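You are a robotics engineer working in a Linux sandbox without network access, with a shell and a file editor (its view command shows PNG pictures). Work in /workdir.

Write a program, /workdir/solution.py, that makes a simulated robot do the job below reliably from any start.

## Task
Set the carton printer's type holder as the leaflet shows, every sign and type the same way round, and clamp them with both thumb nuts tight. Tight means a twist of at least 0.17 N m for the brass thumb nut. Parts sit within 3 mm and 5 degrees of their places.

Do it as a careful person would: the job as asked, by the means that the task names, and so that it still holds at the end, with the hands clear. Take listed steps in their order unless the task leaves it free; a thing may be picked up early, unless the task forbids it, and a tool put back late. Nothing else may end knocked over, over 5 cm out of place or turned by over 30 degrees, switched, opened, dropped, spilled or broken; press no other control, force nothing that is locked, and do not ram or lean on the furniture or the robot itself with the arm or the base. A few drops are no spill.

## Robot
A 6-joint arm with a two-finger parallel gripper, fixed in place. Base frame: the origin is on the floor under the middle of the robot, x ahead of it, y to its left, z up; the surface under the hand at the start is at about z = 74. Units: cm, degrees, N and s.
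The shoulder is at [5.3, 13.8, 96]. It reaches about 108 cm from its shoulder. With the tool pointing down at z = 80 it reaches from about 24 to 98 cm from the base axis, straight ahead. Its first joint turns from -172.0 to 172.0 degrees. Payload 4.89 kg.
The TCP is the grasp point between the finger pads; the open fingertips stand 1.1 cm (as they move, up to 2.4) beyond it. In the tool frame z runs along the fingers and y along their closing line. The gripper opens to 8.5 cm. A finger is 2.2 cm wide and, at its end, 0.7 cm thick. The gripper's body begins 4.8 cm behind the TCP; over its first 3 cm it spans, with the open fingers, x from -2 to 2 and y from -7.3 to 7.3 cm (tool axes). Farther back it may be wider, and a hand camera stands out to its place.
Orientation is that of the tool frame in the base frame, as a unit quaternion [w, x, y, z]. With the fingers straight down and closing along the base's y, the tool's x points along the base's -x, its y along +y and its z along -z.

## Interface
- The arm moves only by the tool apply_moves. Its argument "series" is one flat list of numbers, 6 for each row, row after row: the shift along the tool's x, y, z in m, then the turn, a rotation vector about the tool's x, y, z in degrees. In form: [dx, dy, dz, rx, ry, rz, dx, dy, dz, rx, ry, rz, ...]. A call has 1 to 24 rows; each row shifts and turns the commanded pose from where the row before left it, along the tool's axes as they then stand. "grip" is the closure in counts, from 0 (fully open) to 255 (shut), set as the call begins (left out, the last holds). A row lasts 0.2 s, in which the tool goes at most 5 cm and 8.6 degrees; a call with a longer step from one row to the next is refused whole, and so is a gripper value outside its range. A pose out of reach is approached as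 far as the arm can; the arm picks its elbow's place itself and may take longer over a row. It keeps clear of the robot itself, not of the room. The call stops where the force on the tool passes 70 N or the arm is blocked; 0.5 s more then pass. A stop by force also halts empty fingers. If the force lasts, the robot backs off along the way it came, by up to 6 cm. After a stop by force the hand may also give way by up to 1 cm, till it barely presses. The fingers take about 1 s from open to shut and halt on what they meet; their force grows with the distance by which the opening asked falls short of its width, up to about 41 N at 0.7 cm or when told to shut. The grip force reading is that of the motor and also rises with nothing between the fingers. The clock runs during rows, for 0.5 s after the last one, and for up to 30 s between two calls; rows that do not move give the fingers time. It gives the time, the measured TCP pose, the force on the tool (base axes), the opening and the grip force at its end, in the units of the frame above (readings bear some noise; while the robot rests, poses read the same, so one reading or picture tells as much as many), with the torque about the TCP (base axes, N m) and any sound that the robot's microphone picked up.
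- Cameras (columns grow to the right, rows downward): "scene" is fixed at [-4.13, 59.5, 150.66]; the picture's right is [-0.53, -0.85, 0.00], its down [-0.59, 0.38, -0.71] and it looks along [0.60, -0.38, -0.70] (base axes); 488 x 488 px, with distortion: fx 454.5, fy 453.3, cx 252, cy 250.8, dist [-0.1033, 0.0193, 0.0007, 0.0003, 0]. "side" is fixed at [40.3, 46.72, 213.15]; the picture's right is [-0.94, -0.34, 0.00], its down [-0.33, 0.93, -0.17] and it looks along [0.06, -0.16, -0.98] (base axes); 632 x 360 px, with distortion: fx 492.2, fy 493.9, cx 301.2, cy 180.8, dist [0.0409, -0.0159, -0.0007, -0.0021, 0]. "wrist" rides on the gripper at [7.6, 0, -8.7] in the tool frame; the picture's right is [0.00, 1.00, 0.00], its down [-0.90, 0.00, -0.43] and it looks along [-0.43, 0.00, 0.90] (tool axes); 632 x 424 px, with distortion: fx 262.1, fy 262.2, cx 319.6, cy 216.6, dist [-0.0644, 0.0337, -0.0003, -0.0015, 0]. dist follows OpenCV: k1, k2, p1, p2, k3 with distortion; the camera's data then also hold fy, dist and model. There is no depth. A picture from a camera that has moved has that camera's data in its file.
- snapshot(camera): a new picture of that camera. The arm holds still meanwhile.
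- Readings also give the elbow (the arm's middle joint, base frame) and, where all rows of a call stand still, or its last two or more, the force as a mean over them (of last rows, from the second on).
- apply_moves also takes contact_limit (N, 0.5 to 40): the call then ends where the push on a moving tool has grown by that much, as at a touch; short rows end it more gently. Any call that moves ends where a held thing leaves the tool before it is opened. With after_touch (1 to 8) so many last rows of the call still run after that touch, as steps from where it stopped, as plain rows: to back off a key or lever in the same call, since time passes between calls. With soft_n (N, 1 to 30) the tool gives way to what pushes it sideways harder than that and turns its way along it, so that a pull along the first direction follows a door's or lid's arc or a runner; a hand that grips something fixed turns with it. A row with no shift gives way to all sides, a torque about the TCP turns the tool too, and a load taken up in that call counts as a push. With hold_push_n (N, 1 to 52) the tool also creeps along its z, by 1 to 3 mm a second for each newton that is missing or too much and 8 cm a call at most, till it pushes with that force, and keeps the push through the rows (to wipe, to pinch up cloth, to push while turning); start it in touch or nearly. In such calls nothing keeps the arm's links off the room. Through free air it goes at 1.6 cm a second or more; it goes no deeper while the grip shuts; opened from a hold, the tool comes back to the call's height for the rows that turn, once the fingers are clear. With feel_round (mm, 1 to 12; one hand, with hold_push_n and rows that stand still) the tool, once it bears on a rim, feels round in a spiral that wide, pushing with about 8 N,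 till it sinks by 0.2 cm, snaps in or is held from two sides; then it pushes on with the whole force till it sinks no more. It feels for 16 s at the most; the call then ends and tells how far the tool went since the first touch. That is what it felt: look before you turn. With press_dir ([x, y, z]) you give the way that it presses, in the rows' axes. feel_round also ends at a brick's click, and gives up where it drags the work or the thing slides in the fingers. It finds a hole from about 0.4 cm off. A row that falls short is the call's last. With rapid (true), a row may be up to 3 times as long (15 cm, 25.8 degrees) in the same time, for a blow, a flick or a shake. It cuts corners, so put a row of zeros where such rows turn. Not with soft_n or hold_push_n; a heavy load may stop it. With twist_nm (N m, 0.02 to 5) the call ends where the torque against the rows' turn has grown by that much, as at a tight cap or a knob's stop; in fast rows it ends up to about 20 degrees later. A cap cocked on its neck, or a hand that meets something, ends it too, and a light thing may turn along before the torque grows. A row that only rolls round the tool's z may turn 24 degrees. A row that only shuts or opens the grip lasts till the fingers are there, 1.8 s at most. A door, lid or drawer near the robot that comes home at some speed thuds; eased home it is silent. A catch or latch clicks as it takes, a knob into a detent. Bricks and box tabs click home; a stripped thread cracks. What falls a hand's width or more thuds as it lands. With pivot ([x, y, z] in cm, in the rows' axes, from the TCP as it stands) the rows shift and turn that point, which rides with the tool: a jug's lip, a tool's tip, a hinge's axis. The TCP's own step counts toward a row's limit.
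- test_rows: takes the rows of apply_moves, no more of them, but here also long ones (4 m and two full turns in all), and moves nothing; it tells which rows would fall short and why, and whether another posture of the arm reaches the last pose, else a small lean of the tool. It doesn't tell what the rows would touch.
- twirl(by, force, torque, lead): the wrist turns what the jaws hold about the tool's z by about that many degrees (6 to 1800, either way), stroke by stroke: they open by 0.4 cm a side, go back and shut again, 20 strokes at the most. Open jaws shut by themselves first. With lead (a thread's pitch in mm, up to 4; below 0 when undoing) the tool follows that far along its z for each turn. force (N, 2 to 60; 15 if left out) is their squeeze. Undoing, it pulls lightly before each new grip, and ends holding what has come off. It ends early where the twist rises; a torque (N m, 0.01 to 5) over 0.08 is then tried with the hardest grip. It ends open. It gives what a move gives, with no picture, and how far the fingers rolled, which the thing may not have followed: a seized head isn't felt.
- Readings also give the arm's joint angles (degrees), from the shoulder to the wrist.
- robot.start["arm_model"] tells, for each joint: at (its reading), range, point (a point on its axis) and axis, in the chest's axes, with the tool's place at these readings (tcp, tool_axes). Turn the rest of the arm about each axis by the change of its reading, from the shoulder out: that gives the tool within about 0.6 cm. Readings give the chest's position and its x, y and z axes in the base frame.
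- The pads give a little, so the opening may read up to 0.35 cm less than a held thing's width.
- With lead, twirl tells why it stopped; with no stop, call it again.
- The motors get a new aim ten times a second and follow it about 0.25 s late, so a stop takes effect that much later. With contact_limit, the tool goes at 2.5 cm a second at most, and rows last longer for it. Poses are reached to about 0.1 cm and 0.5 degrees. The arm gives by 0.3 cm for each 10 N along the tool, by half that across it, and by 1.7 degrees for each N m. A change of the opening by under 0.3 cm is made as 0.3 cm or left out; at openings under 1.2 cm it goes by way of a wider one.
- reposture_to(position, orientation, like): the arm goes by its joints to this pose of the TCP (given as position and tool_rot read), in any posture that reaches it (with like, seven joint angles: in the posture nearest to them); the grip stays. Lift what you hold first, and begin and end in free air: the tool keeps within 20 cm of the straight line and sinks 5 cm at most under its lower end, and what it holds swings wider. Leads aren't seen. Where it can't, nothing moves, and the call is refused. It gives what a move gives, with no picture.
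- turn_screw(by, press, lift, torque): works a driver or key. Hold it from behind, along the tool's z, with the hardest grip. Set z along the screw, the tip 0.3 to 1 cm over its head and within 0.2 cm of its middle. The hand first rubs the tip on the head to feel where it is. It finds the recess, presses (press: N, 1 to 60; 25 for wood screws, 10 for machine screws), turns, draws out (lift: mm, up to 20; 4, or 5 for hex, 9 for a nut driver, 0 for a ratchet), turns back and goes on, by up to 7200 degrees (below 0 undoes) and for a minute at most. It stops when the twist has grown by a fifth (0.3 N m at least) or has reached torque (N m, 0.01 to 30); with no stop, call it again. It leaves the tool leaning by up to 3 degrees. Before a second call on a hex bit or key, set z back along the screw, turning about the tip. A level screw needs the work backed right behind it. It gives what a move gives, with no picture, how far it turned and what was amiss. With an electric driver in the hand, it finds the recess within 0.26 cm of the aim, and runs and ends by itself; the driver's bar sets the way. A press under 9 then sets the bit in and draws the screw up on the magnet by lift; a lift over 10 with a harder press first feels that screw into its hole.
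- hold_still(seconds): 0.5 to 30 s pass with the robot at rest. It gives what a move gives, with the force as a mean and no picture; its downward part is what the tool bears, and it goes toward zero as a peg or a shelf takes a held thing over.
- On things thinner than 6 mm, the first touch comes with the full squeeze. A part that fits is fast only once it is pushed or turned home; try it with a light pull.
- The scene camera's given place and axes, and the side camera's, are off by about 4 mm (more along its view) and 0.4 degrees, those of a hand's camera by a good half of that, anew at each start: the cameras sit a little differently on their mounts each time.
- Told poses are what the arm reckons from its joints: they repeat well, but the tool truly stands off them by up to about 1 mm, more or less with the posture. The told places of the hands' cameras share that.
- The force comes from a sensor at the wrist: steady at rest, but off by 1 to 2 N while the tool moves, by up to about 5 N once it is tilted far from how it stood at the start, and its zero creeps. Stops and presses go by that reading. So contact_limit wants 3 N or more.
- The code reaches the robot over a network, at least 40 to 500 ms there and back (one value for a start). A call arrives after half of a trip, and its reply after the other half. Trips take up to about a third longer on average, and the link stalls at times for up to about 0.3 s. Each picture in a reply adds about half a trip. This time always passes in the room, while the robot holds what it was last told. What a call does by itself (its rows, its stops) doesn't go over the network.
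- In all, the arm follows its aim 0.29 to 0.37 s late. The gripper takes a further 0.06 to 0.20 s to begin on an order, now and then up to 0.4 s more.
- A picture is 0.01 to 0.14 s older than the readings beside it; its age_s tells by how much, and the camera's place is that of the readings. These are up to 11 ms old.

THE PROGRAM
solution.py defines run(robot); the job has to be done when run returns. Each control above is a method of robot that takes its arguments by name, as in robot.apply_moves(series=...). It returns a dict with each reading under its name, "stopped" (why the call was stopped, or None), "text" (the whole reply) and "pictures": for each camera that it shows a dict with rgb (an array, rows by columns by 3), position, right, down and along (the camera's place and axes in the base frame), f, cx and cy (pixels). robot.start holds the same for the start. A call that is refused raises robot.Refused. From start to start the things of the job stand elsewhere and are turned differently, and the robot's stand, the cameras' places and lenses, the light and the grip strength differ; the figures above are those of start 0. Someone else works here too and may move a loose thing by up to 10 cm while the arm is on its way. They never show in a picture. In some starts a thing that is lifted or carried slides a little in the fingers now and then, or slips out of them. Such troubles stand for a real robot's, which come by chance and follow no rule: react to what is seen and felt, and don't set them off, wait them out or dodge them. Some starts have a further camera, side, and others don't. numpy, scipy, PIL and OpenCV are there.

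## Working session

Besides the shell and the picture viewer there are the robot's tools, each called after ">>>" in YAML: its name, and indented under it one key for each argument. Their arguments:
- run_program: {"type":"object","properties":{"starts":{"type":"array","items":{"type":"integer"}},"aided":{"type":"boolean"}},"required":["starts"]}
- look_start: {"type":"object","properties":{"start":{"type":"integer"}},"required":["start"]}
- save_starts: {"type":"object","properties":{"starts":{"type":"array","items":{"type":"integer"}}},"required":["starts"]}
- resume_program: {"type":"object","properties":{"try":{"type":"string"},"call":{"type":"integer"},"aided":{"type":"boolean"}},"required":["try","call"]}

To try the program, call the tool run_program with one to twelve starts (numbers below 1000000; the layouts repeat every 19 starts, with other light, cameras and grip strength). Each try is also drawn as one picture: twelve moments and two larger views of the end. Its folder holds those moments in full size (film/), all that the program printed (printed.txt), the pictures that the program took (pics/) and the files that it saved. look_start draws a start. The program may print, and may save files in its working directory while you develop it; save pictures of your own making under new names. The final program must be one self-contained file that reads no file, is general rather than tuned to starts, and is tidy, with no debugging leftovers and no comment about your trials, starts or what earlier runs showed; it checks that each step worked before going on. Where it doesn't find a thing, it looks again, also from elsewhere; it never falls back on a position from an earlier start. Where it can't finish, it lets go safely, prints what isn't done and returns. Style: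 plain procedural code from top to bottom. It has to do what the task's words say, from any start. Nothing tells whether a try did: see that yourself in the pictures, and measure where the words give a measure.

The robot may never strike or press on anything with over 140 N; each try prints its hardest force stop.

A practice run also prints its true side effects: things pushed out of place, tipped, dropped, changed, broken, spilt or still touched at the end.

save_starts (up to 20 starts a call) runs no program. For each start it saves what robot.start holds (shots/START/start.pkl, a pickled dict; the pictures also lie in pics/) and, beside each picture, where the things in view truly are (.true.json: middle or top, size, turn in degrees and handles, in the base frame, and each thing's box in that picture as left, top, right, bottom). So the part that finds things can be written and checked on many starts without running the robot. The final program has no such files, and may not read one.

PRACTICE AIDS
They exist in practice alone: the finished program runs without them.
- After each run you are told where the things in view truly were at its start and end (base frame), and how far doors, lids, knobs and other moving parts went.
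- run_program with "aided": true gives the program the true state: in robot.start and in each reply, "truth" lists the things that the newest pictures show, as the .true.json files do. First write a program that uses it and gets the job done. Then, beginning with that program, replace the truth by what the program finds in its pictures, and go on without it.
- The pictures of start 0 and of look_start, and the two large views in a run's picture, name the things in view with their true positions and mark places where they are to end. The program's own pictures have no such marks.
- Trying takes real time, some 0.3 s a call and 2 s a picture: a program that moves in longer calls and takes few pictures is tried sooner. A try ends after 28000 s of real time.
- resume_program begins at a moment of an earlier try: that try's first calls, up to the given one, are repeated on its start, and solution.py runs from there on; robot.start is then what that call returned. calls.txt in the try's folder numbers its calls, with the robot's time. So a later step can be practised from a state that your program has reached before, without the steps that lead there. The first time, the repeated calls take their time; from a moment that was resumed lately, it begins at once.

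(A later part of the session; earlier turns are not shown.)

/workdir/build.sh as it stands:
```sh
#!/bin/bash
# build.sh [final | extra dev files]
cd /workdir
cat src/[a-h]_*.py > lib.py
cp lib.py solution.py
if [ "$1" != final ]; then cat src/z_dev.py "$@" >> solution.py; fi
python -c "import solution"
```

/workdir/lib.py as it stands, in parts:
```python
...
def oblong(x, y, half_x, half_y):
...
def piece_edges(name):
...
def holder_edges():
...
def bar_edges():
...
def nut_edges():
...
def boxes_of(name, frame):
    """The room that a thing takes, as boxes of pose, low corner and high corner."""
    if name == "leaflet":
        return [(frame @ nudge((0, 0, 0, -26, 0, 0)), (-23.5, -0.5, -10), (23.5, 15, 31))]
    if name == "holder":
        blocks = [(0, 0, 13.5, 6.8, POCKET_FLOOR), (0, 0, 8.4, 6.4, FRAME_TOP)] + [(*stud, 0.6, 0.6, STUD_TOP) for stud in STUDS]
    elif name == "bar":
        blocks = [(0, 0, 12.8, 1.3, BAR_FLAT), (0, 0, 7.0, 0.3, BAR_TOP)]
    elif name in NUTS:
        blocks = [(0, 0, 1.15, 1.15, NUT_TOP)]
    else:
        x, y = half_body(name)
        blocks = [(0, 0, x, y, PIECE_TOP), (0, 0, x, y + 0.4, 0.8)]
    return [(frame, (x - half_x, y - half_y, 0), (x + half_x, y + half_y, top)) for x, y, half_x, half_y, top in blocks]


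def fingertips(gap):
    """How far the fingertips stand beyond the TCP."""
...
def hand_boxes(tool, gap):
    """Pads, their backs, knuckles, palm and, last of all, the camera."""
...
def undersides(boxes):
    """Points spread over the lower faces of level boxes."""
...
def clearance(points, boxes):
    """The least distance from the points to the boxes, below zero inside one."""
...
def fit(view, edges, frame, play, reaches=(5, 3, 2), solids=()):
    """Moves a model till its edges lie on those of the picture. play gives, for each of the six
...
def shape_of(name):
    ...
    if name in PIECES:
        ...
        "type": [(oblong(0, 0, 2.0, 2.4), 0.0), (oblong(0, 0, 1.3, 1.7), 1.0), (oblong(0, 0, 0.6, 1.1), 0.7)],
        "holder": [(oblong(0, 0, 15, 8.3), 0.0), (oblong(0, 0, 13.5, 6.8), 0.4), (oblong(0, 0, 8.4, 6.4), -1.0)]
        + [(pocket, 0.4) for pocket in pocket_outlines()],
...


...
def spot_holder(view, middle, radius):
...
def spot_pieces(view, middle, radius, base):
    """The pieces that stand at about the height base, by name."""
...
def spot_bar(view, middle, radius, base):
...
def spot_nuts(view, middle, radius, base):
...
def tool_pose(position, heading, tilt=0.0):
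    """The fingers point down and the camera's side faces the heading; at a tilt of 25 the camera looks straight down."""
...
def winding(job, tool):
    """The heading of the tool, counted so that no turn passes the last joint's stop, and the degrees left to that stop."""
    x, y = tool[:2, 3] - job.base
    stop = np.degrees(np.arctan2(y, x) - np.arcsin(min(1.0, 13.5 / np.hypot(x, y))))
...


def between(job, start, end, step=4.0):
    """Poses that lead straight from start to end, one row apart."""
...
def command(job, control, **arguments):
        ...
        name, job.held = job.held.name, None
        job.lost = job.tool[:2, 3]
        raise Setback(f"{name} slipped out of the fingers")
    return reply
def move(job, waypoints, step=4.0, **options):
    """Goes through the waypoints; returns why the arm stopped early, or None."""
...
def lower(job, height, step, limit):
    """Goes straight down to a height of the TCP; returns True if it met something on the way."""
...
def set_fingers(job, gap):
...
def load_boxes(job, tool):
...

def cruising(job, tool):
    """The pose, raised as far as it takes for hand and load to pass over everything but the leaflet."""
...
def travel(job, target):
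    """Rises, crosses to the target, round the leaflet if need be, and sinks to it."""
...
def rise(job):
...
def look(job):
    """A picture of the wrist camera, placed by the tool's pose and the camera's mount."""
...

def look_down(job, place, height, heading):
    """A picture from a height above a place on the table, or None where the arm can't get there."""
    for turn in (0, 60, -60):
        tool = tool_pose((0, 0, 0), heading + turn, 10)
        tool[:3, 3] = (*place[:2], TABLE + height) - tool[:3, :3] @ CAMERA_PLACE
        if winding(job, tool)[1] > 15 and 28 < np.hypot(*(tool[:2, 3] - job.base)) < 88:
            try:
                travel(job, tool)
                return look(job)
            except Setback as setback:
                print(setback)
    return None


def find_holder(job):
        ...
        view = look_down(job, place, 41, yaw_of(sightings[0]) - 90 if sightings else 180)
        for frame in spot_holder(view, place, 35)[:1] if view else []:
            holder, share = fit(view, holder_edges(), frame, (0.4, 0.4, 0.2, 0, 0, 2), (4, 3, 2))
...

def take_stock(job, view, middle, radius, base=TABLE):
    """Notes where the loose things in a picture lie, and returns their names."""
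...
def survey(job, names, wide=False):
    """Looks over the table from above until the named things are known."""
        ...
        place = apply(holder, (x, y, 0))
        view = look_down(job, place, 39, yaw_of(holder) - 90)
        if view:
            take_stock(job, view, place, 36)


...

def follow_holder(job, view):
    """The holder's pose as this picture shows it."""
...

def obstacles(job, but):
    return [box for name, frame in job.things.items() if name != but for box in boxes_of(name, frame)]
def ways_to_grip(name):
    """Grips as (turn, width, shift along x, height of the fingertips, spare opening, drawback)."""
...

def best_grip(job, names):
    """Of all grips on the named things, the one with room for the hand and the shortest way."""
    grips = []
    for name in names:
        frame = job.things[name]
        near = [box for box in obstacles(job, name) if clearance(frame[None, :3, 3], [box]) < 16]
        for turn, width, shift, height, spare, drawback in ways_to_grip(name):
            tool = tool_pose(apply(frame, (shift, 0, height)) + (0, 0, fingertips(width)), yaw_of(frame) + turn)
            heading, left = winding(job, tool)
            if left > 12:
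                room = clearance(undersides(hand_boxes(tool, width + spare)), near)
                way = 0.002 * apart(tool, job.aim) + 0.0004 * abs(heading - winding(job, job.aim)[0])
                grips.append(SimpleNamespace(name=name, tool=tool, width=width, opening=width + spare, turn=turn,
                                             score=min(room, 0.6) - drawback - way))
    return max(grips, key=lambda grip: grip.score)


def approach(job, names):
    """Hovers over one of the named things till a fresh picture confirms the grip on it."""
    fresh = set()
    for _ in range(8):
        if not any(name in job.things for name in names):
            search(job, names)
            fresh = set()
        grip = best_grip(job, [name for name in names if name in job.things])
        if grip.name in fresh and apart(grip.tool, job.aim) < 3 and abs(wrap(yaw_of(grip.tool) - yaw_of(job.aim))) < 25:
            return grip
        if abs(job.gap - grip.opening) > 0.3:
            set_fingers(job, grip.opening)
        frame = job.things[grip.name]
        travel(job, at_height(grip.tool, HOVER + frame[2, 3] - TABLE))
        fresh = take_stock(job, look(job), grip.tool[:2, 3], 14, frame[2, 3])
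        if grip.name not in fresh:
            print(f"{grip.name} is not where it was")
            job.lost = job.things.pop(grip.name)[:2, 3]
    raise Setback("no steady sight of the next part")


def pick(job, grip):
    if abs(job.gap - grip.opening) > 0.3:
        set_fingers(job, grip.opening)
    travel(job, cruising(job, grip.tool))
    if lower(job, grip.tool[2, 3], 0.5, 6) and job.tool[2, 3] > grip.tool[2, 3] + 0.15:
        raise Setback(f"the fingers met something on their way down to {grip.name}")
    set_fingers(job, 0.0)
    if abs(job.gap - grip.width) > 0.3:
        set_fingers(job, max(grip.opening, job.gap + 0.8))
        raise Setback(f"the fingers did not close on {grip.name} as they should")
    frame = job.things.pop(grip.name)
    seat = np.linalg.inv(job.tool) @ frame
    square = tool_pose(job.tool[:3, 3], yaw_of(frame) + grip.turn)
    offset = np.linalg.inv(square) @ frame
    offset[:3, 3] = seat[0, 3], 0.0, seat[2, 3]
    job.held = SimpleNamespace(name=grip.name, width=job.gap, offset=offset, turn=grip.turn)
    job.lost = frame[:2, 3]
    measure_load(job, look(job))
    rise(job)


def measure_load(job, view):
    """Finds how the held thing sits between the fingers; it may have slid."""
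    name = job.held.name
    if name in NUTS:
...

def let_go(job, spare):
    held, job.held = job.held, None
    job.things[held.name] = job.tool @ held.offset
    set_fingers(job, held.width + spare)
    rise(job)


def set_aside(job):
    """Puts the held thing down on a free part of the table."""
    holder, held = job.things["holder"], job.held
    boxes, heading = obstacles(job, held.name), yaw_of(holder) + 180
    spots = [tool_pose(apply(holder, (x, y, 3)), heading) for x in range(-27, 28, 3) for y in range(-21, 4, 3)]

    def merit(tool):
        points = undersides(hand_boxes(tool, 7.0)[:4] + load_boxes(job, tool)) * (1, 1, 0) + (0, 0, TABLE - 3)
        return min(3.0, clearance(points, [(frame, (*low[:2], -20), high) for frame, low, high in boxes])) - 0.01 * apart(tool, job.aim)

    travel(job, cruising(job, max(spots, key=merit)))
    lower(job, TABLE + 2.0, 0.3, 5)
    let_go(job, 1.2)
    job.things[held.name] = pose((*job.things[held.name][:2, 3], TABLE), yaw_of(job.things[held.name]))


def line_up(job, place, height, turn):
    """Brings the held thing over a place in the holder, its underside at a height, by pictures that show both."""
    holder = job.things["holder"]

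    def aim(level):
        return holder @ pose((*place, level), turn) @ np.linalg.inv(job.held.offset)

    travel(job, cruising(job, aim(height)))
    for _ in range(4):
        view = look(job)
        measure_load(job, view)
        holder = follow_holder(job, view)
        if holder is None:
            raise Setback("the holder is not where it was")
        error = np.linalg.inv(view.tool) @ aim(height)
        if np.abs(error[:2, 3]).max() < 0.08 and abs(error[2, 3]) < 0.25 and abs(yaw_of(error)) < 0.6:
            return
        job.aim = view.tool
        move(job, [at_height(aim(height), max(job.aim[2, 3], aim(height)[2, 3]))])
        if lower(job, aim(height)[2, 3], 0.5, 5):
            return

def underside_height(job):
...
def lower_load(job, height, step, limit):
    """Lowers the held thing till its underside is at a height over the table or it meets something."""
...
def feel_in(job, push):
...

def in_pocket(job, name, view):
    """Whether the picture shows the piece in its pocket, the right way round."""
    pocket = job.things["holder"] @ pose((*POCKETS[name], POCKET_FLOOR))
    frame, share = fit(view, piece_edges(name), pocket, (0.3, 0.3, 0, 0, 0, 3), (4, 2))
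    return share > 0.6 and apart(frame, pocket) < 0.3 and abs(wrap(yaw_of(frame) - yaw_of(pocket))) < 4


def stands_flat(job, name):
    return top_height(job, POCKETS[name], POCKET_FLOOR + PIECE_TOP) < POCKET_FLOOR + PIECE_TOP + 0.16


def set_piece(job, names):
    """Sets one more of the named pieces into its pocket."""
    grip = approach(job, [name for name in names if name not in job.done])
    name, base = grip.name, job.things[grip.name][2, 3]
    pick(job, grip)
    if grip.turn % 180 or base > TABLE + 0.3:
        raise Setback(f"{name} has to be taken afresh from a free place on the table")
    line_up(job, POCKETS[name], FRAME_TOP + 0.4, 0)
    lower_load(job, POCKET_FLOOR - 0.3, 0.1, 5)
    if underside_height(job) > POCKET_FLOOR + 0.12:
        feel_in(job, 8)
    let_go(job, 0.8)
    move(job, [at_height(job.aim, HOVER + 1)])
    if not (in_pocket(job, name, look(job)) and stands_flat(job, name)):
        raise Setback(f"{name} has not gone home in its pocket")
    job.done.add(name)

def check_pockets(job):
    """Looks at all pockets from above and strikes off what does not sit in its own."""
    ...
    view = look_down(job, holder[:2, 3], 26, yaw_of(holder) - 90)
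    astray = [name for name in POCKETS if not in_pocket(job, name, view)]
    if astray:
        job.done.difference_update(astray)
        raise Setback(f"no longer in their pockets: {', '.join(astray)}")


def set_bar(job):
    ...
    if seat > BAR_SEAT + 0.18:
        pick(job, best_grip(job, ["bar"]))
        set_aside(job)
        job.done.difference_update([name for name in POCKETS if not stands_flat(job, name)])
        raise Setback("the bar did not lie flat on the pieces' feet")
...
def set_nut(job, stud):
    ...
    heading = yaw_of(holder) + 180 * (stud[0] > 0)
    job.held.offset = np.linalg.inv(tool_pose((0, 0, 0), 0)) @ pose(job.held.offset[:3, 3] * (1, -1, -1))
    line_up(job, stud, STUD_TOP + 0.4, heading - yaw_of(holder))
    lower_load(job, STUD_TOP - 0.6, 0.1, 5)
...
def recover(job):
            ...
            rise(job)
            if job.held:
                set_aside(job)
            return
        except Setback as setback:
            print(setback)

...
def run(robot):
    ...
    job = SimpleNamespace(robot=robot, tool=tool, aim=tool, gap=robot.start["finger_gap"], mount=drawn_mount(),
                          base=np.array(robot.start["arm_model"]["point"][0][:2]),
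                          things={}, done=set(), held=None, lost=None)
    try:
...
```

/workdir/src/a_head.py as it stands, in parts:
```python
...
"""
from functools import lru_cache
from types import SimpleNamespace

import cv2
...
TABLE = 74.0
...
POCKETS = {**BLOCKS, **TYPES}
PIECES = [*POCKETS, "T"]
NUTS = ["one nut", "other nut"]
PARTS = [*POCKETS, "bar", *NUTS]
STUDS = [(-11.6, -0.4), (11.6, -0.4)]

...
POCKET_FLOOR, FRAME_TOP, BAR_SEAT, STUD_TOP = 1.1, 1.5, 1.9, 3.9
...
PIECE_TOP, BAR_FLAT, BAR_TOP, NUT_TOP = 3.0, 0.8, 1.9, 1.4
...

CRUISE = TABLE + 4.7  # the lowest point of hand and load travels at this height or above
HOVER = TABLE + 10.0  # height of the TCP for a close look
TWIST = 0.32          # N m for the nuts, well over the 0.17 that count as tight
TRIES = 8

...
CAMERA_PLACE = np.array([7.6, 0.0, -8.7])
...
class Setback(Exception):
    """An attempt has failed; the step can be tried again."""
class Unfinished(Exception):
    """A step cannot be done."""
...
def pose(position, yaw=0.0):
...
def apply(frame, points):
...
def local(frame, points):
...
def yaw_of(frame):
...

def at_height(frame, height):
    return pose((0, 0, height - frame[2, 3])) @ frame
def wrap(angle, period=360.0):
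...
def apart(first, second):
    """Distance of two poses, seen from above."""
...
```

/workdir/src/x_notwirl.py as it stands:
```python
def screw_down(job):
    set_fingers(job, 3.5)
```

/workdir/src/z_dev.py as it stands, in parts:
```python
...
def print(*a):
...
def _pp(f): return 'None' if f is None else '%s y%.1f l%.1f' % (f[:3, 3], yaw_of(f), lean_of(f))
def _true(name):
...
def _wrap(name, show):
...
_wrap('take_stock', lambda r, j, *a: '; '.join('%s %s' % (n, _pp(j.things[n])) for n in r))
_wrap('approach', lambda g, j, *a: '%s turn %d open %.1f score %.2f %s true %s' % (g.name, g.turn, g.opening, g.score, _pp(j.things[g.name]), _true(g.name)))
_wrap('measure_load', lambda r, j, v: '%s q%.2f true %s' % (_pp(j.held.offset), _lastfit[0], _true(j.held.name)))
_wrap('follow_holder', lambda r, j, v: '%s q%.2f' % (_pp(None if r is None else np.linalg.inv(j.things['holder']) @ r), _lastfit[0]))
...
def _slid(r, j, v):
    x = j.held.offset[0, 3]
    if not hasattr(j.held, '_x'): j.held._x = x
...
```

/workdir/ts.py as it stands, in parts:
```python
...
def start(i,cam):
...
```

View /workdir/a0.png

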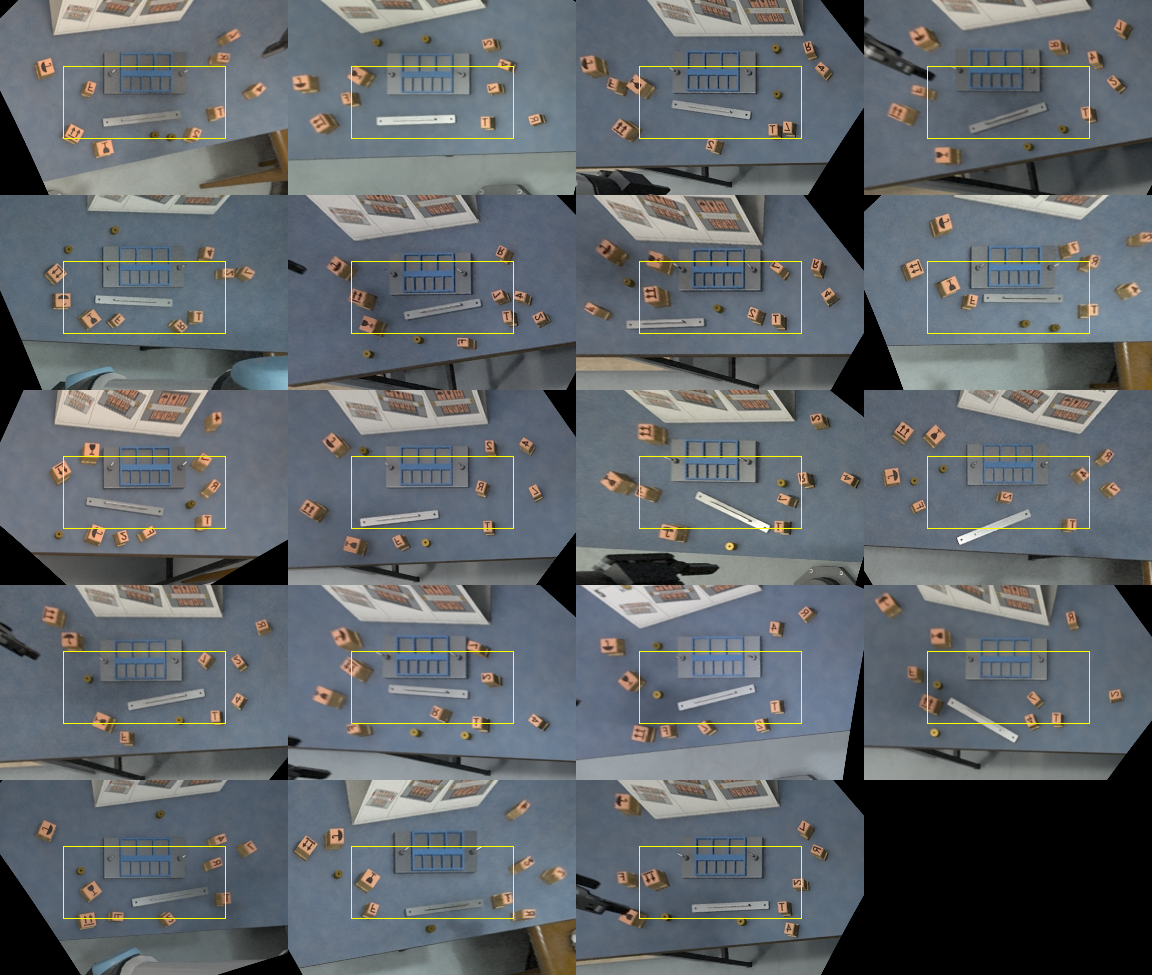

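```bash
cd /workdir; cat > ed.py <<'E'
def sub(f,a,b):
    f='/workdir/src/'+f; s=open(f).read(); assert s.count(a)==1,(f,a,s.count(a)); open(f,'w').write(s.replace(a,b))
def fn(f,name,new):
    """replaces a top-level function"""
    import re
    f='/workdir/src/'+f; s=open(f).read()
    m=re.search(r'^def %s\(.*?(?=^\S|\Z)'%name,s,re.S|re.M) 
    m=re.search(r'^def %s\(.*?\n(?=\n\n|\Z)'%name,s,re.S|re.M); assert m,name
    rest=s[m.end():]
    open(f,'w').write(s[:m.start()]+(new.strip('\n')+'\n'+rest if new else rest.lstrip('\n')))
E
python - <<'E'
from ed import *
sub('a_head.py','CRUISE = TABLE + 4.7  # the lowest point of hand and load travels at this height or above\n','HEADROOM = 1.2        # what hand and load keep over all that they pass\n')
sub('e_arm.py','x, y = tool[:2, 3] - job.base','x, y = tool[:2, 3] - job.shoulder[:2]')
sub('e_arm.py','def between(','''def overreach(job, tool):
    """By how much a pose lies farther out than the arm reaches with its elbow still a little bent."""
    x, y, z = tool[:3, 3] - 24.2 * tool[:3, 2] - job.shoulder
    return np.sqrt(max(0.0, x * x + y * y - 13.3 ** 2)) - 10.0 - np.sqrt(80.3 ** 2 - z * z)


def between(''')
sub('e_arm.py','''        job.lost = job.tool[:2, 3]
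''','''        job.astray[name] = job.tool[:2, 3]
''')
fn('e_arm.py','cruising','''
def obstacles(job, but=None):
    return [box for name, frame in job.things.items() if name != but for box in boxes_of(name, frame)]


def cruising(job, tool):
    """The pose, raised as far as it takes for hand and load to pass over everything but the leaflet."""
    highest = max([TABLE + POCKET_FLOOR + PIECE_TOP] + [frame[2, 3] + top[2] for frame, _, top in obstacles(job, "leaflet")])
    lowest = undersides(hand_boxes(tool, 0.0) + load_boxes(job, tool))[:, 2].min()
    return at_height(tool, tool[2, 3] + max(0.0, highest + HEADROOM - lowest))
''')
fn('g_handle.py','obstacles','')
fn('f_look.py','look_down','''
def look_down(job, place, height, heading):
    """A picture from a height above a place on the table, or from as near to that as the arm gets."""
    for turn in (0, 60, -60):
        tool = tool_pose((0, 0, 0), heading + turn, 10)
        tool[:3, 3] = (*place[:2], TABLE + height) - tool[:3, :3] @ CAMERA_PLACE
        outward = tool[:2, 3] - job.shoulder[:2]
        distance = np.linalg.norm(outward)
        tool[:2, 3] += outward / distance * (max(0.0, 30 - distance) - max(0.0, overreach(job, tool)))
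        if winding(job, tool)[1] > 15:
            break
    travel(job, tool)
    return look(job)
''')
sub('f_look.py','for frame in spot_holder(view, place, 35)[:1] if view else []:','for frame in spot_holder(view, place, 35)[:1]:')
fn('f_look.py','take_stock','''
def spot(job, view, names, middle, radius, base):
    """Those of the named things that the picture shows at about the height base."""
    seen = {}
    if set(names) & set(PIECES):
        seen.update(spot_pieces(view, middle, radius, base))
    if "bar" in names:
        seen.update(spot_bar(view, middle, radius, base))
    if set(names) & set(NUTS):
        for nut in spot_nuts(view, middle, radius, base):
            owners = {name: apart(nut, job.things[name]) if name in job.things else 4.0 for name in NUTS if name not in seen}
            if owners:
                seen[min(owners, key=owners.get)] = nut
    return {name: frame for name, frame in seen.items() if name in names}


def take_stock(job, view, middle, radius):
    """Notes where the things that lie on the table are, and returns their names."""
    loose = [name for name in [*PARTS, "T"]
             if name not in job.done and (name not in job.things or job.things[name][2, 3] == TABLE)]
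    seen = {name: frame for name, frame in spot(job, view, loose, middle, radius, TABLE).items()
            if (np.abs(local(job.things["holder"], frame[:3, 3])[:2]) > PLATE).any()}
    job.things.update(seen)
    return set(seen)
''')
sub('a_head.py','STUDS = [','PLATE = (13.5, 6.8)  # half the sides of the holder\nSTUDS = [')
sub('b_shapes.py','(0, 0, 13.5, 6.8, POCKET_FLOOR)','(0, 0, *PLATE, POCKET_FLOOR)')
sub('d_spot.py','oblong(0, 0, 13.5, 6.8)','oblong(0, 0, *PLATE)')
sub('f_look.py','''        view = look_down(job, place, 39, yaw_of(holder) - 90)
        if view:
            take_stock(job, view, place, 36)
''','''        take_stock(job, look_down(job, place, 39, yaw_of(holder) - 90), place, 36)
''')
fn('f_look.py','search','''
def height_of(name):
    return NUT_TOP if name in NUTS else BAR_FLAT if name == "bar" else PIECE_TOP


def relocate(job, name, place):
    """Looks round a place from several sides for a thing that may lie on top of others; two sightings give its height."""
    rays, heading = [], yaw_of(job.things["holder"]) - 90
    for side in (0, 180, 90, 270):
        view = look_down(job, apply(pose((*place, 0), heading + side), (0, 8, 0)), 27, heading)
        for base in TABLE + np.array([0.0, FRAME_TOP, POCKET_FLOOR + PIECE_TOP]):
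            frame = spot(job, view, [name], place, 18, base).get(name)
            if frame is not None:
                ray = apply(frame, (0, 0, height_of(name))) - view.frame[:3, 3]
                rays.append((frame, ray[:2] / ray[2]))
                break
        if len(rays) > 1:
            (first, slope), (second, other) = rays[-2:]
            gap = second[:2, 3] - first[:2, 3] + slope * (first[2, 3] - TABLE) - other * (second[2, 3] - TABLE)
            level = gap @ (slope - other) / np.sum((slope - other) ** 2)
            if np.linalg.norm(gap - level * (slope - other)) < 0.6 and -1 < level < 7:
                base = TABLE + level * (level > 0.5)
                job.things[name] = pose((*(first[:2, 3] + slope * (base - first[2, 3])), base), yaw_of(first))
                return


def search(job, names):
    """Finds again what has gone astray, and looks all over the table if none of the named things is known."""
    while job.astray:
        name, place = job.astray.popitem()
        job.things.pop(name, None)
        relocate(job, name, place)
    for name in names:
        if not any(name in job.things for name in names):
            survey(job, [name], wide=True)
    if not any(name in job.things for name in names):
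        raise Unfinished(f"not found: {', '.join(names)}")
''')
fn('f_look.py','follow_holder','''
def in_pocket(job, name, view):
    """Whether the picture shows the piece in its pocket, the right way round."""
    pocket = job.things["holder"] @ pose((*POCKETS[name], POCKET_FLOOR))
    frame, share = fit(view, piece_edges(name), pocket, (0.3, 0.3, 0, 0, 0, 3), (4, 2))
    return share > 0.6 and apart(frame, pocket) < 0.3 and abs(wrap(yaw_of(frame) - yaw_of(pocket))) < 4


def follow_holder(job, view):
    """The holder's pose as this picture shows it. Where its frame is hidden, the pieces in it vouch for it."""
    holder = job.things["holder"]
    solids = load_boxes(job, view.tool) + [box for name in job.done for box in boxes_of(name, job.things[name])]
    frame, share = fit(view, holder_edges(), holder, (0.07, 0.07, 0, 0, 0, 0.15), (4, 2), solids)
    if share > 0.5:
        return frame
    if any(in_pocket(job, name, view) for name in job.done.intersection(POCKETS)):
        return holder
    raise Setback("the holder is not where it was")
''')
fn('h_job.py','in_pocket','')
fn('g_handle.py','best_grip','''
def best_grip(job, names):
    """Of all grips on the named things, the one with room for the hand and the shortest way.
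    What lies on top of other things comes first. The hand leans only for what is too far away otherwise."""
    grips = []
    for name in names:
        frame = job.things[name]
        near = [box for box in obstacles(job, name) if clearance(frame[None, :3, 3], [box]) < 16]
        far = overreach(job, tool_pose((*frame[:2, 3], HOVER), 0)) > -2
        for (turn, width, shift, height, spare, drawback), tilt in product(ways_to_grip(name), TILTS if far else (0,)):
            tool = tool_pose((0, 0, 0), yaw_of(frame) + turn, tilt)
            pads = apply(frame, (shift, 0, height + 0.8 * abs(tool[2, 2]) + 1.1 * abs(tool[2, 0])))
            tool[:3, 3] = pads - (fingertips(width) - 0.8) * tool[:3, 2]
            heading, left = winding(job, tool)
            if left > 12 and overreach(job, at_height(tool, HOVER)) < 0:
                room = clearance(undersides(hand_boxes(tool, width + spare)), near)
                way = 0.002 * apart(tool, job.aim) + 0.0004 * abs(heading - winding(job, job.aim)[0])
                score = min(room, 0.6) - drawback - 0.05 * abs(tilt) - way + 9 * (frame[2, 3] > TABLE)
                grips.append(SimpleNamespace(name=name, tool=tool, width=width, opening=width + spare,
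                                             turn=turn, tilt=tilt, score=score))
    if not grips:
        raise Unfinished(f"out of reach: {', '.join(names)}")
    return max(grips, key=lambda grip: grip.score)
''')
sub('a_head.py','from functools import lru_cache\n','from functools import lru_cache\nfrom itertools import product\n')
sub('a_head.py','TRIES = 8','TILTS = (0, 15, -15, 30, -30)\nTRIES = 10')
fn('g_handle.py','approach','''
def approach(job, names):
    """Hovers over one of the named things till a fresh picture confirms the grip on it."""
    fresh = set()
    for _ in range(8):
        search(job, names)
        grip = best_grip(job, [name for name in names if name in job.things])
        if grip.name in fresh and apart(grip.tool, job.aim) < 3 and abs(wrap(yaw_of(grip.tool) - yaw_of(job.aim))) < 25:
            return grip
        if abs(job.gap - grip.opening) > 0.3:
            set_fingers(job, grip.opening)
        place, base = job.things[grip.name][:2, 3], job.things[grip.name][2, 3]
        travel(job, at_height(grip.tool, HOVER + base - TABLE))
        view = look(job)
        fresh = take_stock(job, view, place, 14)
        if base > TABLE:
            seen = spot(job, view, [grip.name], place, 14, base)
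            job.things.update(seen)
            fresh.update(seen)
        if grip.name not in fresh:
            print(f"{grip.name} is not where it was")
            job.astray[grip.name], fresh = place, set()
    raise Setback("no steady sight of the next part")
''')
fn('g_handle.py','pick','''
def pick(job, grip):
    frame = job.things[grip.name]
    if abs(job.gap - grip.opening) > 0.3:
        set_fingers(job, grip.opening)
    job.astray[grip.name] = frame[:2, 3]
    travel(job, cruising(job, grip.tool))
    if lower(job, grip.tool[2, 3], 0.5, 6) and job.tool[2, 3] > grip.tool[2, 3] + 0.15:
        raise Setback(f"the fingers met something on their way down to {grip.name}")
    set_fingers(job, 0.0)
    if abs(job.gap - grip.width) > 0.3:
        set_fingers(job, max(grip.opening, job.gap + 0.8))
        raise Setback(f"the fingers did not close on {grip.name} as they should")
    del job.things[grip.name], job.astray[grip.name]
    offset = np.linalg.inv(tool_pose(job.tool[:3, 3], yaw_of(frame) + grip.turn, grip.tilt)) @ frame
    offset[1, 3] = 0.0
    job.held = SimpleNamespace(name=grip.name, width=job.gap, offset=offset, tilt=grip.tilt)
    if grip.tilt or frame[2, 3] > TABLE or (grip.name in PIECES and grip.turn % 180):
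        raise Setback(f"{grip.name} lay awkwardly and is taken afresh from a free place")
    if grip.name in NUTS:
        job.held.offset[:3, :3] = tool_pose((0, 0, 0), 0)[:3, :3]
    measure_load(job, look(job), ALONG_PADS)
    rise(job)
''')
fn('g_handle.py','measure_load','''
def measure_load(job, view, way):
    """Finds where the held thing sits between the fingers. One picture can't tell the two ways along the pads apart,
    so the level one is measured while the thing stands on the table, and the upright one, in which it may slide, later."""
    name = job.held.name
    edges = nut_edges() if name in NUTS else bar_edges() if name == "bar" else piece_edges(name)
    play = (*(0.4 * np.abs(way) + (0, 0.05, 0)), 0, 0, 0.15)
    best = (None, 0.0)
    for slide in (0, 0.3, -0.3, 0.6, -0.6, 0.9, 1.2):
        sighting = fit(view, edges, view.tool @ job.held.offset @ pose(slide * np.array(way)), play, (6, 3, 2))
        best = max(best, sighting, key=lambda pair: pair[1])
        if best[1] > 0.8:
            break
    if best[1] < 0.55:
        raise Setback(f"{name} does not sit square in the fingers")
    job.held.offset = np.linalg.inv(view.tool) @ best[0]
''')
sub('g_handle.py','ALONG_PADS','(1, 0, 0)')
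fn('g_handle.py','let_go','''
def let_go(job, spare):
    held, job.held = job.held, None
    job.things[held.name] = job.tool @ held.offset
    set_fingers(job, held.width + spare)
    rise(job)
''')
fn('g_handle.py','set_aside','''
def set_aside(job):
    """Puts the held thing down on a free part of the table."""
    holder, held = job.things["holder"], job.held
    boxes = [(frame, (*low[:2], -50), high) for frame, low, high in obstacles(job)]
    spots = [tool_pose(apply(holder, (x, y, 0)), yaw_of(holder) + 180, held.tilt)
             for x in range(-27, 28, 3) for y in range(-18, 4, 3)]

    def merit(tool):
        room = clearance(undersides(hand_boxes(tool, 7.0)[:4] + load_boxes(job, tool)) - (0, 0, 10), boxes)
        return min(3.0, room) - 0.01 * apart(tool, job.aim) - max(0.0, overreach(job, tool) + 8)

    travel(job, cruising(job, max(spots, key=merit)))
    lower_load(job, -1.0, 0.3, 5)
    let_go(job, 1.2)
    job.things[held.name] = pose((*job.things[held.name][:2, 3], TABLE), yaw_of(job.things[held.name]))
''')
fn('g_handle.py','line_up','''
def line_up(job, place, height, turn):
    """Brings the held thing over a place in the holder, its underside at a height, by pictures that show both."""
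    holder = job.things["holder"]

    def aim():
        return holder @ pose((*place, height), turn) @ np.linalg.inv(job.held.offset)

    travel(job, cruising(job, aim()))
    for _ in range(4):
        view = look(job)
        measure_load(job, view, (0, 0, -1))
        holder = follow_holder(job, view)
        error = np.linalg.inv(view.tool) @ aim()
        if np.abs(error[:2, 3]).max() < 0.07 and abs(error[2, 3]) < 0.25 and abs(yaw_of(error)) < 0.6:
            return
        job.aim = view.tool
        move(job, [at_height(aim(), max(job.aim[2, 3], aim()[2, 3]))])
        if lower(job, aim()[2, 3], 0.5, 5) and underside_height(job) > height + 0.2:
            raise Setback(f"{job.held.name} met something on its way down")
''')
sub('h_job.py','''    grip = approach(job, [name for name in names if name not in job.done])
    name, base = grip.name, job.things[grip.name][2, 3]
    pick(job, grip)
    if grip.turn % 180 or base > TABLE + 0.3:
        raise Setback(f"{name} has to be taken afresh from a free place on the table")
''','''    pick(job, approach(job, [name for name in names if name not in job.done]))
    name = job.held.name
''')
sub('h_job.py','''        feel_in(job, 8)
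    let_go(job, 0.8)
''','''        feel_in(job, 8)
    if underside_height(job) > POCKET_FLOOR + 0.35:
        raise Setback(f"{name} has not found its pocket")
    let_go(job, 0.8)
''')
sub('h_job.py','''        raise Setback(f"{name} has not gone home in its pocket")''','''        job.astray[name] = job.things[name][:2, 3]
        raise Setback(f"{name} has not gone home in its pocket")''')
sub('h_job.py','''    astray = [name for name in POCKETS if not in_pocket(job, name, view)]
    if astray:
        job.done.difference_update(astray)
        raise Setback(f"no longer in their pockets: {', '.join(astray)}")
''','''    strike_off(job, [name for name in POCKETS if not in_pocket(job, name, view)])
''')
sub('h_job.py','def check_pockets(','''def strike_off(job, names):
    for name in names:
        job.done.remove(name)
        job.astray[name] = job.things[name][:2, 3]
    if names:
        raise Setback(f"not properly seated: {', '.join(names)}")


def check_pockets(''')
sub('h_job.py','job.done.difference_update([name for name in POCKETS if not stands_flat(job, name)])','strike_off(job, [name for name in POCKETS if not stands_flat(job, name)])')
sub('h_job.py','''        pick(job, best_grip(job, ["bar"]))
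        set_aside(job)
''','''        grasp(job, best_grip(job, ["bar"]))
        set_aside(job)
''')
sub('g_handle.py','def pick(job, grip):','def grasp(job, grip):')
sub('g_handle.py','''    if grip.tilt or frame[2, 3] > TABLE or (grip.name in PIECES and grip.turn % 180):''','''

def pick(job, names):
    """Lifts one of the named things, held so that it can go straight into the holder."""
    grip = approach(job, names)
    raised = job.things[grip.name][2, 3] > TABLE
    grasp(job, grip)
    if grip.tilt or raised or (grip.name in PIECES and grip.turn % 180):''')
s=open('src/h_job.py').read()
import re
s=re.sub(r'pick\(job, approach\(job, (.*)\)\)\n',r'pick(job, \1)\n',s)
open('src/h_job.py','w').write(s)
sub('h_job.py','''    job.held.offset = np.linalg.inv(tool_pose((0, 0, 0), 0)) @ pose(job.held.offset[:3, 3] * (1, -1, -1))
''','')
sub('h_job.py','''            if job.held:
                set_aside(job)
''','''            if job.held:
                set_aside(job)
            elif job.astray:
                move(job, [at_height(job.aim, max(job.aim[2, 3], HOVER + 2))])
''')
sub('h_job.py','base=np.array(robot.start["arm_model"]["point"][0][:2]),','shoulder=np.add(robot.start["chest position"], robot.start["arm_model"]["point"][0]),')
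sub('h_job.py','lost=None','astray={}')
sub('z_dev.py',"_wrap('measure_load', lambda r, j, v:","_wrap('relocate', lambda r, j, n, p: '%s %s true %s' % (n, _pp(j.things.get(n)), _true(n)))\n_wrap('measure_load', lambda r, j, v, w:")
sub('z_dev.py',"x = j.held.offset[0, 3]","x = j.held.offset[2, 3]")
sub('z_dev.py',"'%s turn %d open %.1f score %.2f %s true %s' % (g.name, g.turn,","'%s turn %d tilt %d open %.1f score %.2f %s true %s' % (g.name, g.turn, g.tilt,")
E
./build.sh src/x_notwirl.py; grep -n "CRUISE\|job.base\|job.lost" lib.py; sed -n '/^def grasp/,/^def measure_load/p' lib.py
```

```text
def grasp(job, grip):
    frame = job.things[grip.name]
    if abs(job.gap - grip.opening) > 0.3:
        set_fingers(job, grip.opening)
    job.astray[grip.name] = frame[:2, 3]
    travel(job, cruising(job, grip.tool))
    if lower(job, grip.tool[2, 3], 0.5, 6) and job.tool[2, 3] > grip.tool[2, 3] + 0.15:
        raise Setback(f"the fingers met something on their way down to {grip.name}")
    set_fingers(job, 0.0)
    if abs(job.gap - grip.width) > 0.3:
        set_fingers(job, max(grip.opening, job.gap + 0.8))
        raise Setback(f"the fingers did not close on {grip.name} as they should")
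    del job.things[grip.name], job.astray[grip.name]
    offset = np.linalg.inv(tool_pose(job.tool[:3, 3], yaw_of(frame) + grip.turn, grip.tilt)) @ frame
    offset[1, 3] = 0.0
    job.held = SimpleNamespace(name=grip.name, width=job.gap, offset=offset, tilt=grip.tilt)


def pick(job, names):
    """Lifts one of the named things, held so that it can go straight into the holder."""
    grip = approach(job, names)
    raised = job.things[grip.name][2, 3] > TABLE
    grasp(job, grip)
    if grip.tilt or raised or (grip.name in PIECES and grip.turn % 180):
        raise Setback(f"{grip.name} lay awkwardly and is taken afresh from a free place")
    if grip.name in NUTS:
        job.held.offset[:3, :3] = tool_pose((0, 0, 0), 0)[:3, :3]
    measure_load(job, look(job), (1, 0, 0))
    rise(job)


def measure_load(job, view, way):
```

```bash
cd /workdir; python - <<'E'
from ed import *
sub('a_head.py','def at_height(','''def raised(frame):
    """Whether a thing lies on something other than the table."""
    return frame[2, 3] > TABLE + 0.3


def at_height(''')
sub('f_look.py','(name not in job.things or job.things[name][2, 3] == TABLE)]','not (name in job.things and raised(job.things[name]))]')
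sub('g_handle.py','9 * (frame[2, 3] > TABLE)','9 * raised(frame)')
sub('g_handle.py','if base > TABLE:','if raised(job.things[grip.name]):')
sub('g_handle.py','    raised = job.things[grip.name][2, 3] > TABLE\n    grasp(job, grip)\n    if grip.tilt or raised or (grip.name in PIECES and grip.turn % 180):','    awkward = grip.tilt or raised(job.things[grip.name]) or (grip.name in PIECES and grip.turn % 180)\n    grasp(job, grip)\n    if awkward:')
E
./build.sh src/x_notwirl.py
```

```text
(no output)
```

>>> run_program:
  starts: [7,9,11,12,13,18]
  aided: true

```text
start 7: the program ran to its end; ended at 489 s after 269 calls; force stops 0; side effects: none; picture: runs/016_start7/film.png
truly, at the start (base frame, cm): type holder middle [63.8, 40.3, 76.0], turned -46.0 degrees; arrows block middle [40.2, 63.0, 75.5], turned 66.0 degrees; glass block middle [44.2, 51.1, 75.5], turned 158.0 degrees; umbrella block middle [56.7, 66.4, 75.5], turned 61.0 degrees; letter ar type middle [81.0, 24.0, 75.5], turned -63.0 degrees; figure four type middle [83.4, 8.7, 75.5], turned -7.0 degrees; figure seven type middle [79.5, 31.6, 75.5], turned -32.0 degrees; letter ef type middle [45.6, 42.8, 75.5], turned 123.0 degrees; figure two type middle [97.7, 17.5, 75.5], turned -138.0 degrees; clamp bar middle [59.1, 30.7, 74.9], turned -46.0 degrees; brass thumb nut middle [59.2, 16.8, 74.7], turned 23.0 degrees; brass thumb nut middle [53.4, 24.7, 74.7], turned -172.0 degrees; letter tee type middle [70.0, 13.4, 75.5], turned -45.0 degrees
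truly, at the end (base frame, cm): type holder middle [63.8, 40.3, 76.0], turned -46.0 degrees; arrows block middle [69.9, 38.6, 76.6], turned -46.0 degrees; glass block middle [66.1, 42.6, 76.6], turned -46.0 degrees; umbrella block middle [62.3, 46.4, 76.6], turned -46.0 degrees; letter ar type middle [65.7, 33.1, 76.6], turned -46.0 degrees; figure four type middle [63.5, 35.5, 76.6], turned -46.0 degrees; figure seven type middle [61.2, 37.7, 76.6], turned -46.0 degrees; letter ef type middle [59.0, 40.1, 76.6], turned -46.0 degrees; figure two type middle [56.8, 42.4, 76.6], turned -46.0 degrees; clamp bar middle [63.5, 40.0, 76.9], turned -46.0 degrees; brass thumb nut middle [71.6, 31.7, 78.0], turned -153.0 degrees; brass thumb nut middle [55.4, 48.3, 78.0], turned 1.0 degrees; leaflet middle [86.8, 57.9, 87.3], turned -56.0 degrees; letter tee type middle [70.0, 13.4, 75.5], turned -45.0 degrees
#93 DEV slid 7 3.45 -> 3.59 [([61.2, 37.7, 80.7], -46.0, 0)]
#181 2 lay awkwardly and is taken afresh from a free place
#196 DEV slid 2 3.50 -> 3.75 [([56.8, 42.4, 80.7], -46.0, 0)]
#269 The holder is set and clamped.
#269 real time 740

start 9: the program ran to its end; ended at 710 s after 383 calls; force stops 0; side effects: none; picture: runs/016_start9/film.png
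truly, at the start (base frame, cm): type holder middle [60.4, 38.8, 76.0], turned -47.0 degrees; arrows block middle [24.8, 55.6, 75.5], turned -82.0 degrees; glass block middle [25.5, 37.8, 75.5], turned -153.0 degrees; umbrella block middle [45.5, 64.7, 75.5], turned 84.0 degrees; letter ar type middle [67.4, 20.2, 75.5], turned -64.0 degrees; figure four type middle [87.5, 19.0, 75.5], turned 11.0 degrees; figure seven type middle [78.2, 6.6, 75.5], turned 160.0 degrees; letter ef type middle [36.4, 27.7, 75.5], turned 158.0 degrees; figure two type middle [79.0, 27.1, 75.5], turned -45.0 degrees; clamp bar middle [41.6, 34.1, 74.9], turned -41.0 degrees; brass thumb nut middle [50.1, 57.6, 74.7], turned -7.0 degrees; brass thumb nut middle [41.7, 22.0, 74.7], turned -124.0 degrees
truly, at the end (base frame, cm): type holder middle [60.4, 38.8, 76.0], turned -47.0 degrees; arrows block middle [66.4, 37.1, 76.6], turned -47.0 degrees; glass block middle [62.7, 41.0, 76.6], turned -47.0 degrees; umbrella block middle [59.1, 44.9, 76.6], turned -47.0 degrees; letter ar type middle [62.1, 31.6, 76.6], turned -47.0 degrees; figure four type middle [59.9, 34.0, 76.6], turned -46.0 degrees; figure seven type middle [57.8, 36.4, 76.6], turned -47.0 degrees; letter ef type middle [55.6, 38.7, 76.6], turned -47.0 degrees; figure two type middle [53.5, 41.0, 76.6], turned -47.0 degrees; clamp bar middle [57.1, 37.8, 79.0], turned -46.0 degrees; brass thumb nut middle [50.1, 57.6, 74.7], turned -7.0 degrees; brass thumb nut middle [41.7, 22.0, 74.7], turned -124.0 degrees; letter tee type middle [59.4, 9.9, 75.5], turned -45.0 degrees
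#25 DEV slid glass 3.42 -> 3.71 [([62.8, 41.0, 80.5], -47.0, 0)]
#68 umbrella lay awkwardly and is taken afresh from a free place
#169 4 slipped out of the fingers
#232 bar slipped out of the fingers
#235 not properly seated: 2, F, 7, 4, R
#383 Giving up: not found: 2, F, 7, 4, R
#383 Not done: 2, F, 7, 4, R, bar, one nut, other nut
#383 real time 1112

start 11: the program ran to its end; ended at 529 s after 256 calls; force stops 0; side effects: none; picture: runs/016_start11/film.png
truly, at the start (base frame, cm): type holder middle [65.2, 38.3, 76.0], turned -42.0 degrees; arrows block middle [45.9, 68.9, 75.5], turned -79.0 degrees; glass block middle [52.9, 61.2, 75.5], turned 93.0 degrees; umbrella block middle [33.4, 60.6, 75.5], turned -122.0 degrees; letter ar type middle [90.1, 18.7, 75.5], turned -79.0 degrees; figure four type middle [80.1, 19.7, 75.5], turned 1.0 degrees; figure seven type middle [84.3, 9.4, 75.5], turned 2.0 degrees; letter ef type middle [33.5, 47.6, 75.5], turned -107.0 degrees; figure two type middle [56.6, 30.9, 75.5], turned 37.0 degrees; clamp bar middle [47.9, 25.9, 74.9], turned 160.0 degrees; brass thumb nut middle [38.3, 54.8, 74.7], turned 26.0 degrees; brass thumb nut middle [48.1, 51.5, 74.7], turned 85.0 degrees; letter tee type middle [66.5, 9.9, 75.5], turned -45.0 degrees
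truly, at the end (base frame, cm): type holder middle [65.1, 38.3, 76.0], turned -42.0 degrees; arrows block middle [71.3, 37.0, 76.6], turned -42.0 degrees; glass block middle [67.3, 40.6, 76.6], turned -42.0 degrees; umbrella block middle [63.3, 44.3, 76.6], turned -42.0 degrees; letter ar type middle [67.5, 31.4, 76.6], turned -42.0 degrees; figure four type middle [65.2, 33.5, 76.6], turned -42.0 degrees; figure seven type middle [62.7, 35.5, 76.6], turned -41.0 degrees; letter ef type middle [60.4, 37.8, 76.6], turned -42.0 degrees; figure two type middle [58.0, 39.9, 76.6], turned -41.0 degrees; clamp bar middle [64.9, 38.0, 76.9], turned 138.0 degrees; brass thumb nut middle [73.5, 30.3, 78.0], turned -155.0 degrees; brass thumb nut middle [56.2, 45.7, 78.0], turned -96.0 degrees; leaflet middle [85.8, 52.3, 87.3], turned -54.0 degrees; letter tee type middle [66.5, 9.9, 75.5], turned -45.0 degrees
#95 DEV slid 4 3.51 -> 3.91 [([65.1, 33.5, 80.5], -42.0, 1)]
#256 The holder is set and clamped.
#256 real time 774

start 12: the program ran to its end; ended at 492 s after 265 calls; force stops 0; side effects: none; picture: runs/016_start12/film.png
truly, at the start (base frame, cm): type holder middle [60.2, 38.0, 76.0], turned -48.0 degrees; arrows block middle [51.7, 68.5, 75.5], turned -150.0 degrees; glass block middle [36.9, 33.0, 75.5], turned -160.0 degrees; umbrella block middle [49.8, 58.5, 75.5], turned -47.0 degrees; letter ar type middle [95.2, 14.9, 75.5], turned -118.0 degrees; figure four type middle [71.9, 4.5, 75.5], turned 99.0 degrees; figure seven type middle [74.5, 21.6, 75.5], turned 94.0 degrees; letter ef type middle [38.1, 23.8, 75.5], turned 132.0 degrees; figure two type middle [81.3, 13.0, 75.5], turned 168.0 degrees; clamp bar middle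 [56.1, 23.3, 74.9], turned -38.0 degrees; brass thumb nut middle [53.9, 15.2, 74.7], turned 27.0 degrees; brass thumb nut middle [43.9, 46.9, 74.7], turned 100.0 degrees; leaflet middle [82.2, 50.1, 87.3], turned -48.0 degrees
truly, at the end (base frame, cm): type holder middle [60.2, 38.0, 76.0], turned -48.0 degrees; arrows block middle [66.2, 36.2, 76.6], turned -47.0 degrees; glass block middle [62.6, 40.2, 76.6], turned -49.0 degrees; umbrella block middle [58.9, 44.2, 76.6], turned -47.0 degrees; letter ar type middle [61.9, 30.9, 76.6], turned -48.0 degrees; figure four type middle [59.7, 33.1, 76.6], turned -48.0 degrees; figure seven type middle [57.5, 35.6, 76.6], turned -47.0 degrees; letter ef type middle [55.4, 37.9, 76.6], turned -48.0 degrees; figure two type middle [53.3, 40.4, 76.6], turned -48.0 degrees; clamp bar middle [59.9, 37.8, 76.9], turned -48.0 degrees; brass thumb nut middle [67.7, 29.2, 78.0], turned -159.0 degrees; brass thumb nut middle [52.1, 46.3, 78.0], turned -90.0 degrees; leaflet middle [82.2, 50.1, 87.3], turned -48.0 degrees; letter tee type middle [62.9, 6.4, 75.5], turned -45.0 degrees
#265 The holder is set and clamped.
#265 real time 774

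start 13: the program ran to its end; ended at 502 s after 253 calls; force stops 0; side effects: none; picture: runs/016_start13/film.png
truly, at the start (base frame, cm): type holder middle [74.4, 38.8, 76.0], turned -42.0 degrees; arrows block middle [55.9, 49.5, 75.5], turned 101.0 degrees; glass block middle [43.1, 48.9, 75.5], turned -155.0 degrees; umbrella block middle [60.0, 58.6, 75.5], turned -110.0 degrees; letter ar type middle [66.1, 20.9, 75.5], turned 114.0 degrees; figure four type middle [87.7, -2.1, 75.5], turned -171.0 degrees; figure seven type middle [89.2, 28.3, 75.5], turned -148.0 degrees; letter ef type middle [43.2, 34.7, 75.5], turned 58.0 degrees; figure two type middle [85.6, 18.2, 75.5], turned -128.0 degrees; clamp bar middle [67.6, 29.9, 74.9], turned -46.0 degrees; brass thumb nut middle [67.1, 10.9, 74.7], turned 100.0 degrees; brass thumb nut middle [55.6, 22.5, 74.7], turned 41.0 degrees; letter tee type middle [73.5, 9.9, 75.5], turned -45.0 degrees
truly, at the end (base frame, cm): type holder middle [74.4, 38.8, 76.0], turned -42.0 degrees; arrows block middle [80.6, 37.5, 76.6], turned -42.0 degrees; glass block middle [76.6, 41.1, 76.6], turned -42.0 degrees; umbrella block middle [72.6, 44.8, 76.6], turned -43.0 degrees; letter ar type middle [76.8, 31.8, 76.6], turned -42.0 degrees; figure four type middle [74.3, 34.0, 76.6], turned -43.0 degrees; figure seven type middle [72.0, 36.1, 76.6], turned -43.0 degrees; letter ef type middle [69.7, 38.3, 76.6], turned -42.0 degrees; figure two type middle [67.3, 40.5, 76.6], turned -42.0 degrees; clamp bar middle [74.1, 38.5, 76.9], turned -42.0 degrees; brass thumb nut middle [82.7, 30.7, 78.0], turned -85.0 degrees; brass thumb nut middle [65.6, 46.3, 78.0], turned 35.0 degrees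; leaflet middle [88.5, 54.6, 87.3], turned -44.0 degrees; letter tee type middle [73.5, 9.9, 75.5], turned -45.0 degrees
#25 DEV slid glass 3.37 -> 3.89 [([76.5, 41.2, 80.3], -42.0, 1)]
#92 DEV slid R 3.53 -> 3.78 [([76.6, 31.8, 80.7], -43.0, 1)]
#139 DEV slid F 3.53 -> 3.89 [([69.6, 38.3, 80.5], -42.0, 1)]
#161 DEV slid 7 3.59 -> 3.72 [([71.9, 36.2, 80.7], -43.0, 0)]
#183 DEV slid 4 3.58 -> 4.24 [([74.3, 34.0, 80.1], -43.0, 0)]
#253 The holder is set and clamped.
#253 real time 774

start 18: the program ran to its end; ended at 482 s after 282 calls; force stops 0; side effects: none; picture: runs/016_start18/film.png
truly, at the start (base frame, cm): type holder middle [73.1, 30.5, 76.0], turned -50.0 degrees; arrows block middle [53.3, 42.1, 75.5], turned 150.0 degrees; glass block middle [39.1, 39.7, 75.5], turned -166.0 degrees; umbrella block middle [66.5, 65.3, 75.5], turned 36.0 degrees; letter ar type middle [94.9, 6.1, 75.5], turned 17.0 degrees; figure four type middle [69.6, -3.4, 75.5], turned -59.0 degrees; figure seven type middle [97.9, 14.3, 75.5], turned 99.0 degrees; letter ef type middle [47.5, 49.2, 75.5], turned -44.0 degrees; figure two type middle [82.8, 3.9, 75.5], turned -137.0 degrees; clamp bar middle [62.2, 17.8, 74.9], turned 132.0 degrees; brass thumb nut middle [45.9, 31.9, 74.7], turned -166.0 degrees; brass thumb nut middle [60.9, 11.5, 74.7], turned 77.0 degrees; letter tee type middle [73.5, 2.8, 75.5], turned -45.0 degrees
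truly, at the end (base frame, cm): type holder middle [73.1, 30.5, 76.0], turned -50.0 degrees; arrows block middle [79.0, 28.4, 76.6], turned -50.0 degrees; glass block middle [75.6, 32.5, 76.6], turned -50.0 degrees; umbrella block middle [72.1, 36.6, 76.6], turned -50.0 degrees; letter ar type middle [74.4, 23.3, 76.6], turned -51.0 degrees; figure four type middle [72.4, 25.7, 76.6], turned -50.0 degrees; figure seven type middle [70.2, 28.2, 76.6], turned -50.0 degrees; letter ef type middle [68.2, 30.6, 76.6], turned -50.0 degrees; figure two type middle [66.2, 33.1, 76.6], turned -50.0 degrees; clamp bar middle [72.8, 30.1, 76.9], turned 130.0 degrees; brass thumb nut middle [80.2, 21.3, 78.0], turned 25.0 degrees; brass thumb nut middle [65.3, 39.1, 78.0], turned -95.0 degrees; leaflet middle [90.3, 48.8, 87.3], turned -45.0 degrees; letter tee type middle [73.5, 2.8, 75.5], turned -45.0 degrees
#68 umbrella lay awkwardly and is taken afresh from a free place
#191 7 lay awkwardly and is taken afresh from a free place
#282 The holder is set and clamped.
#282 real time 772
```

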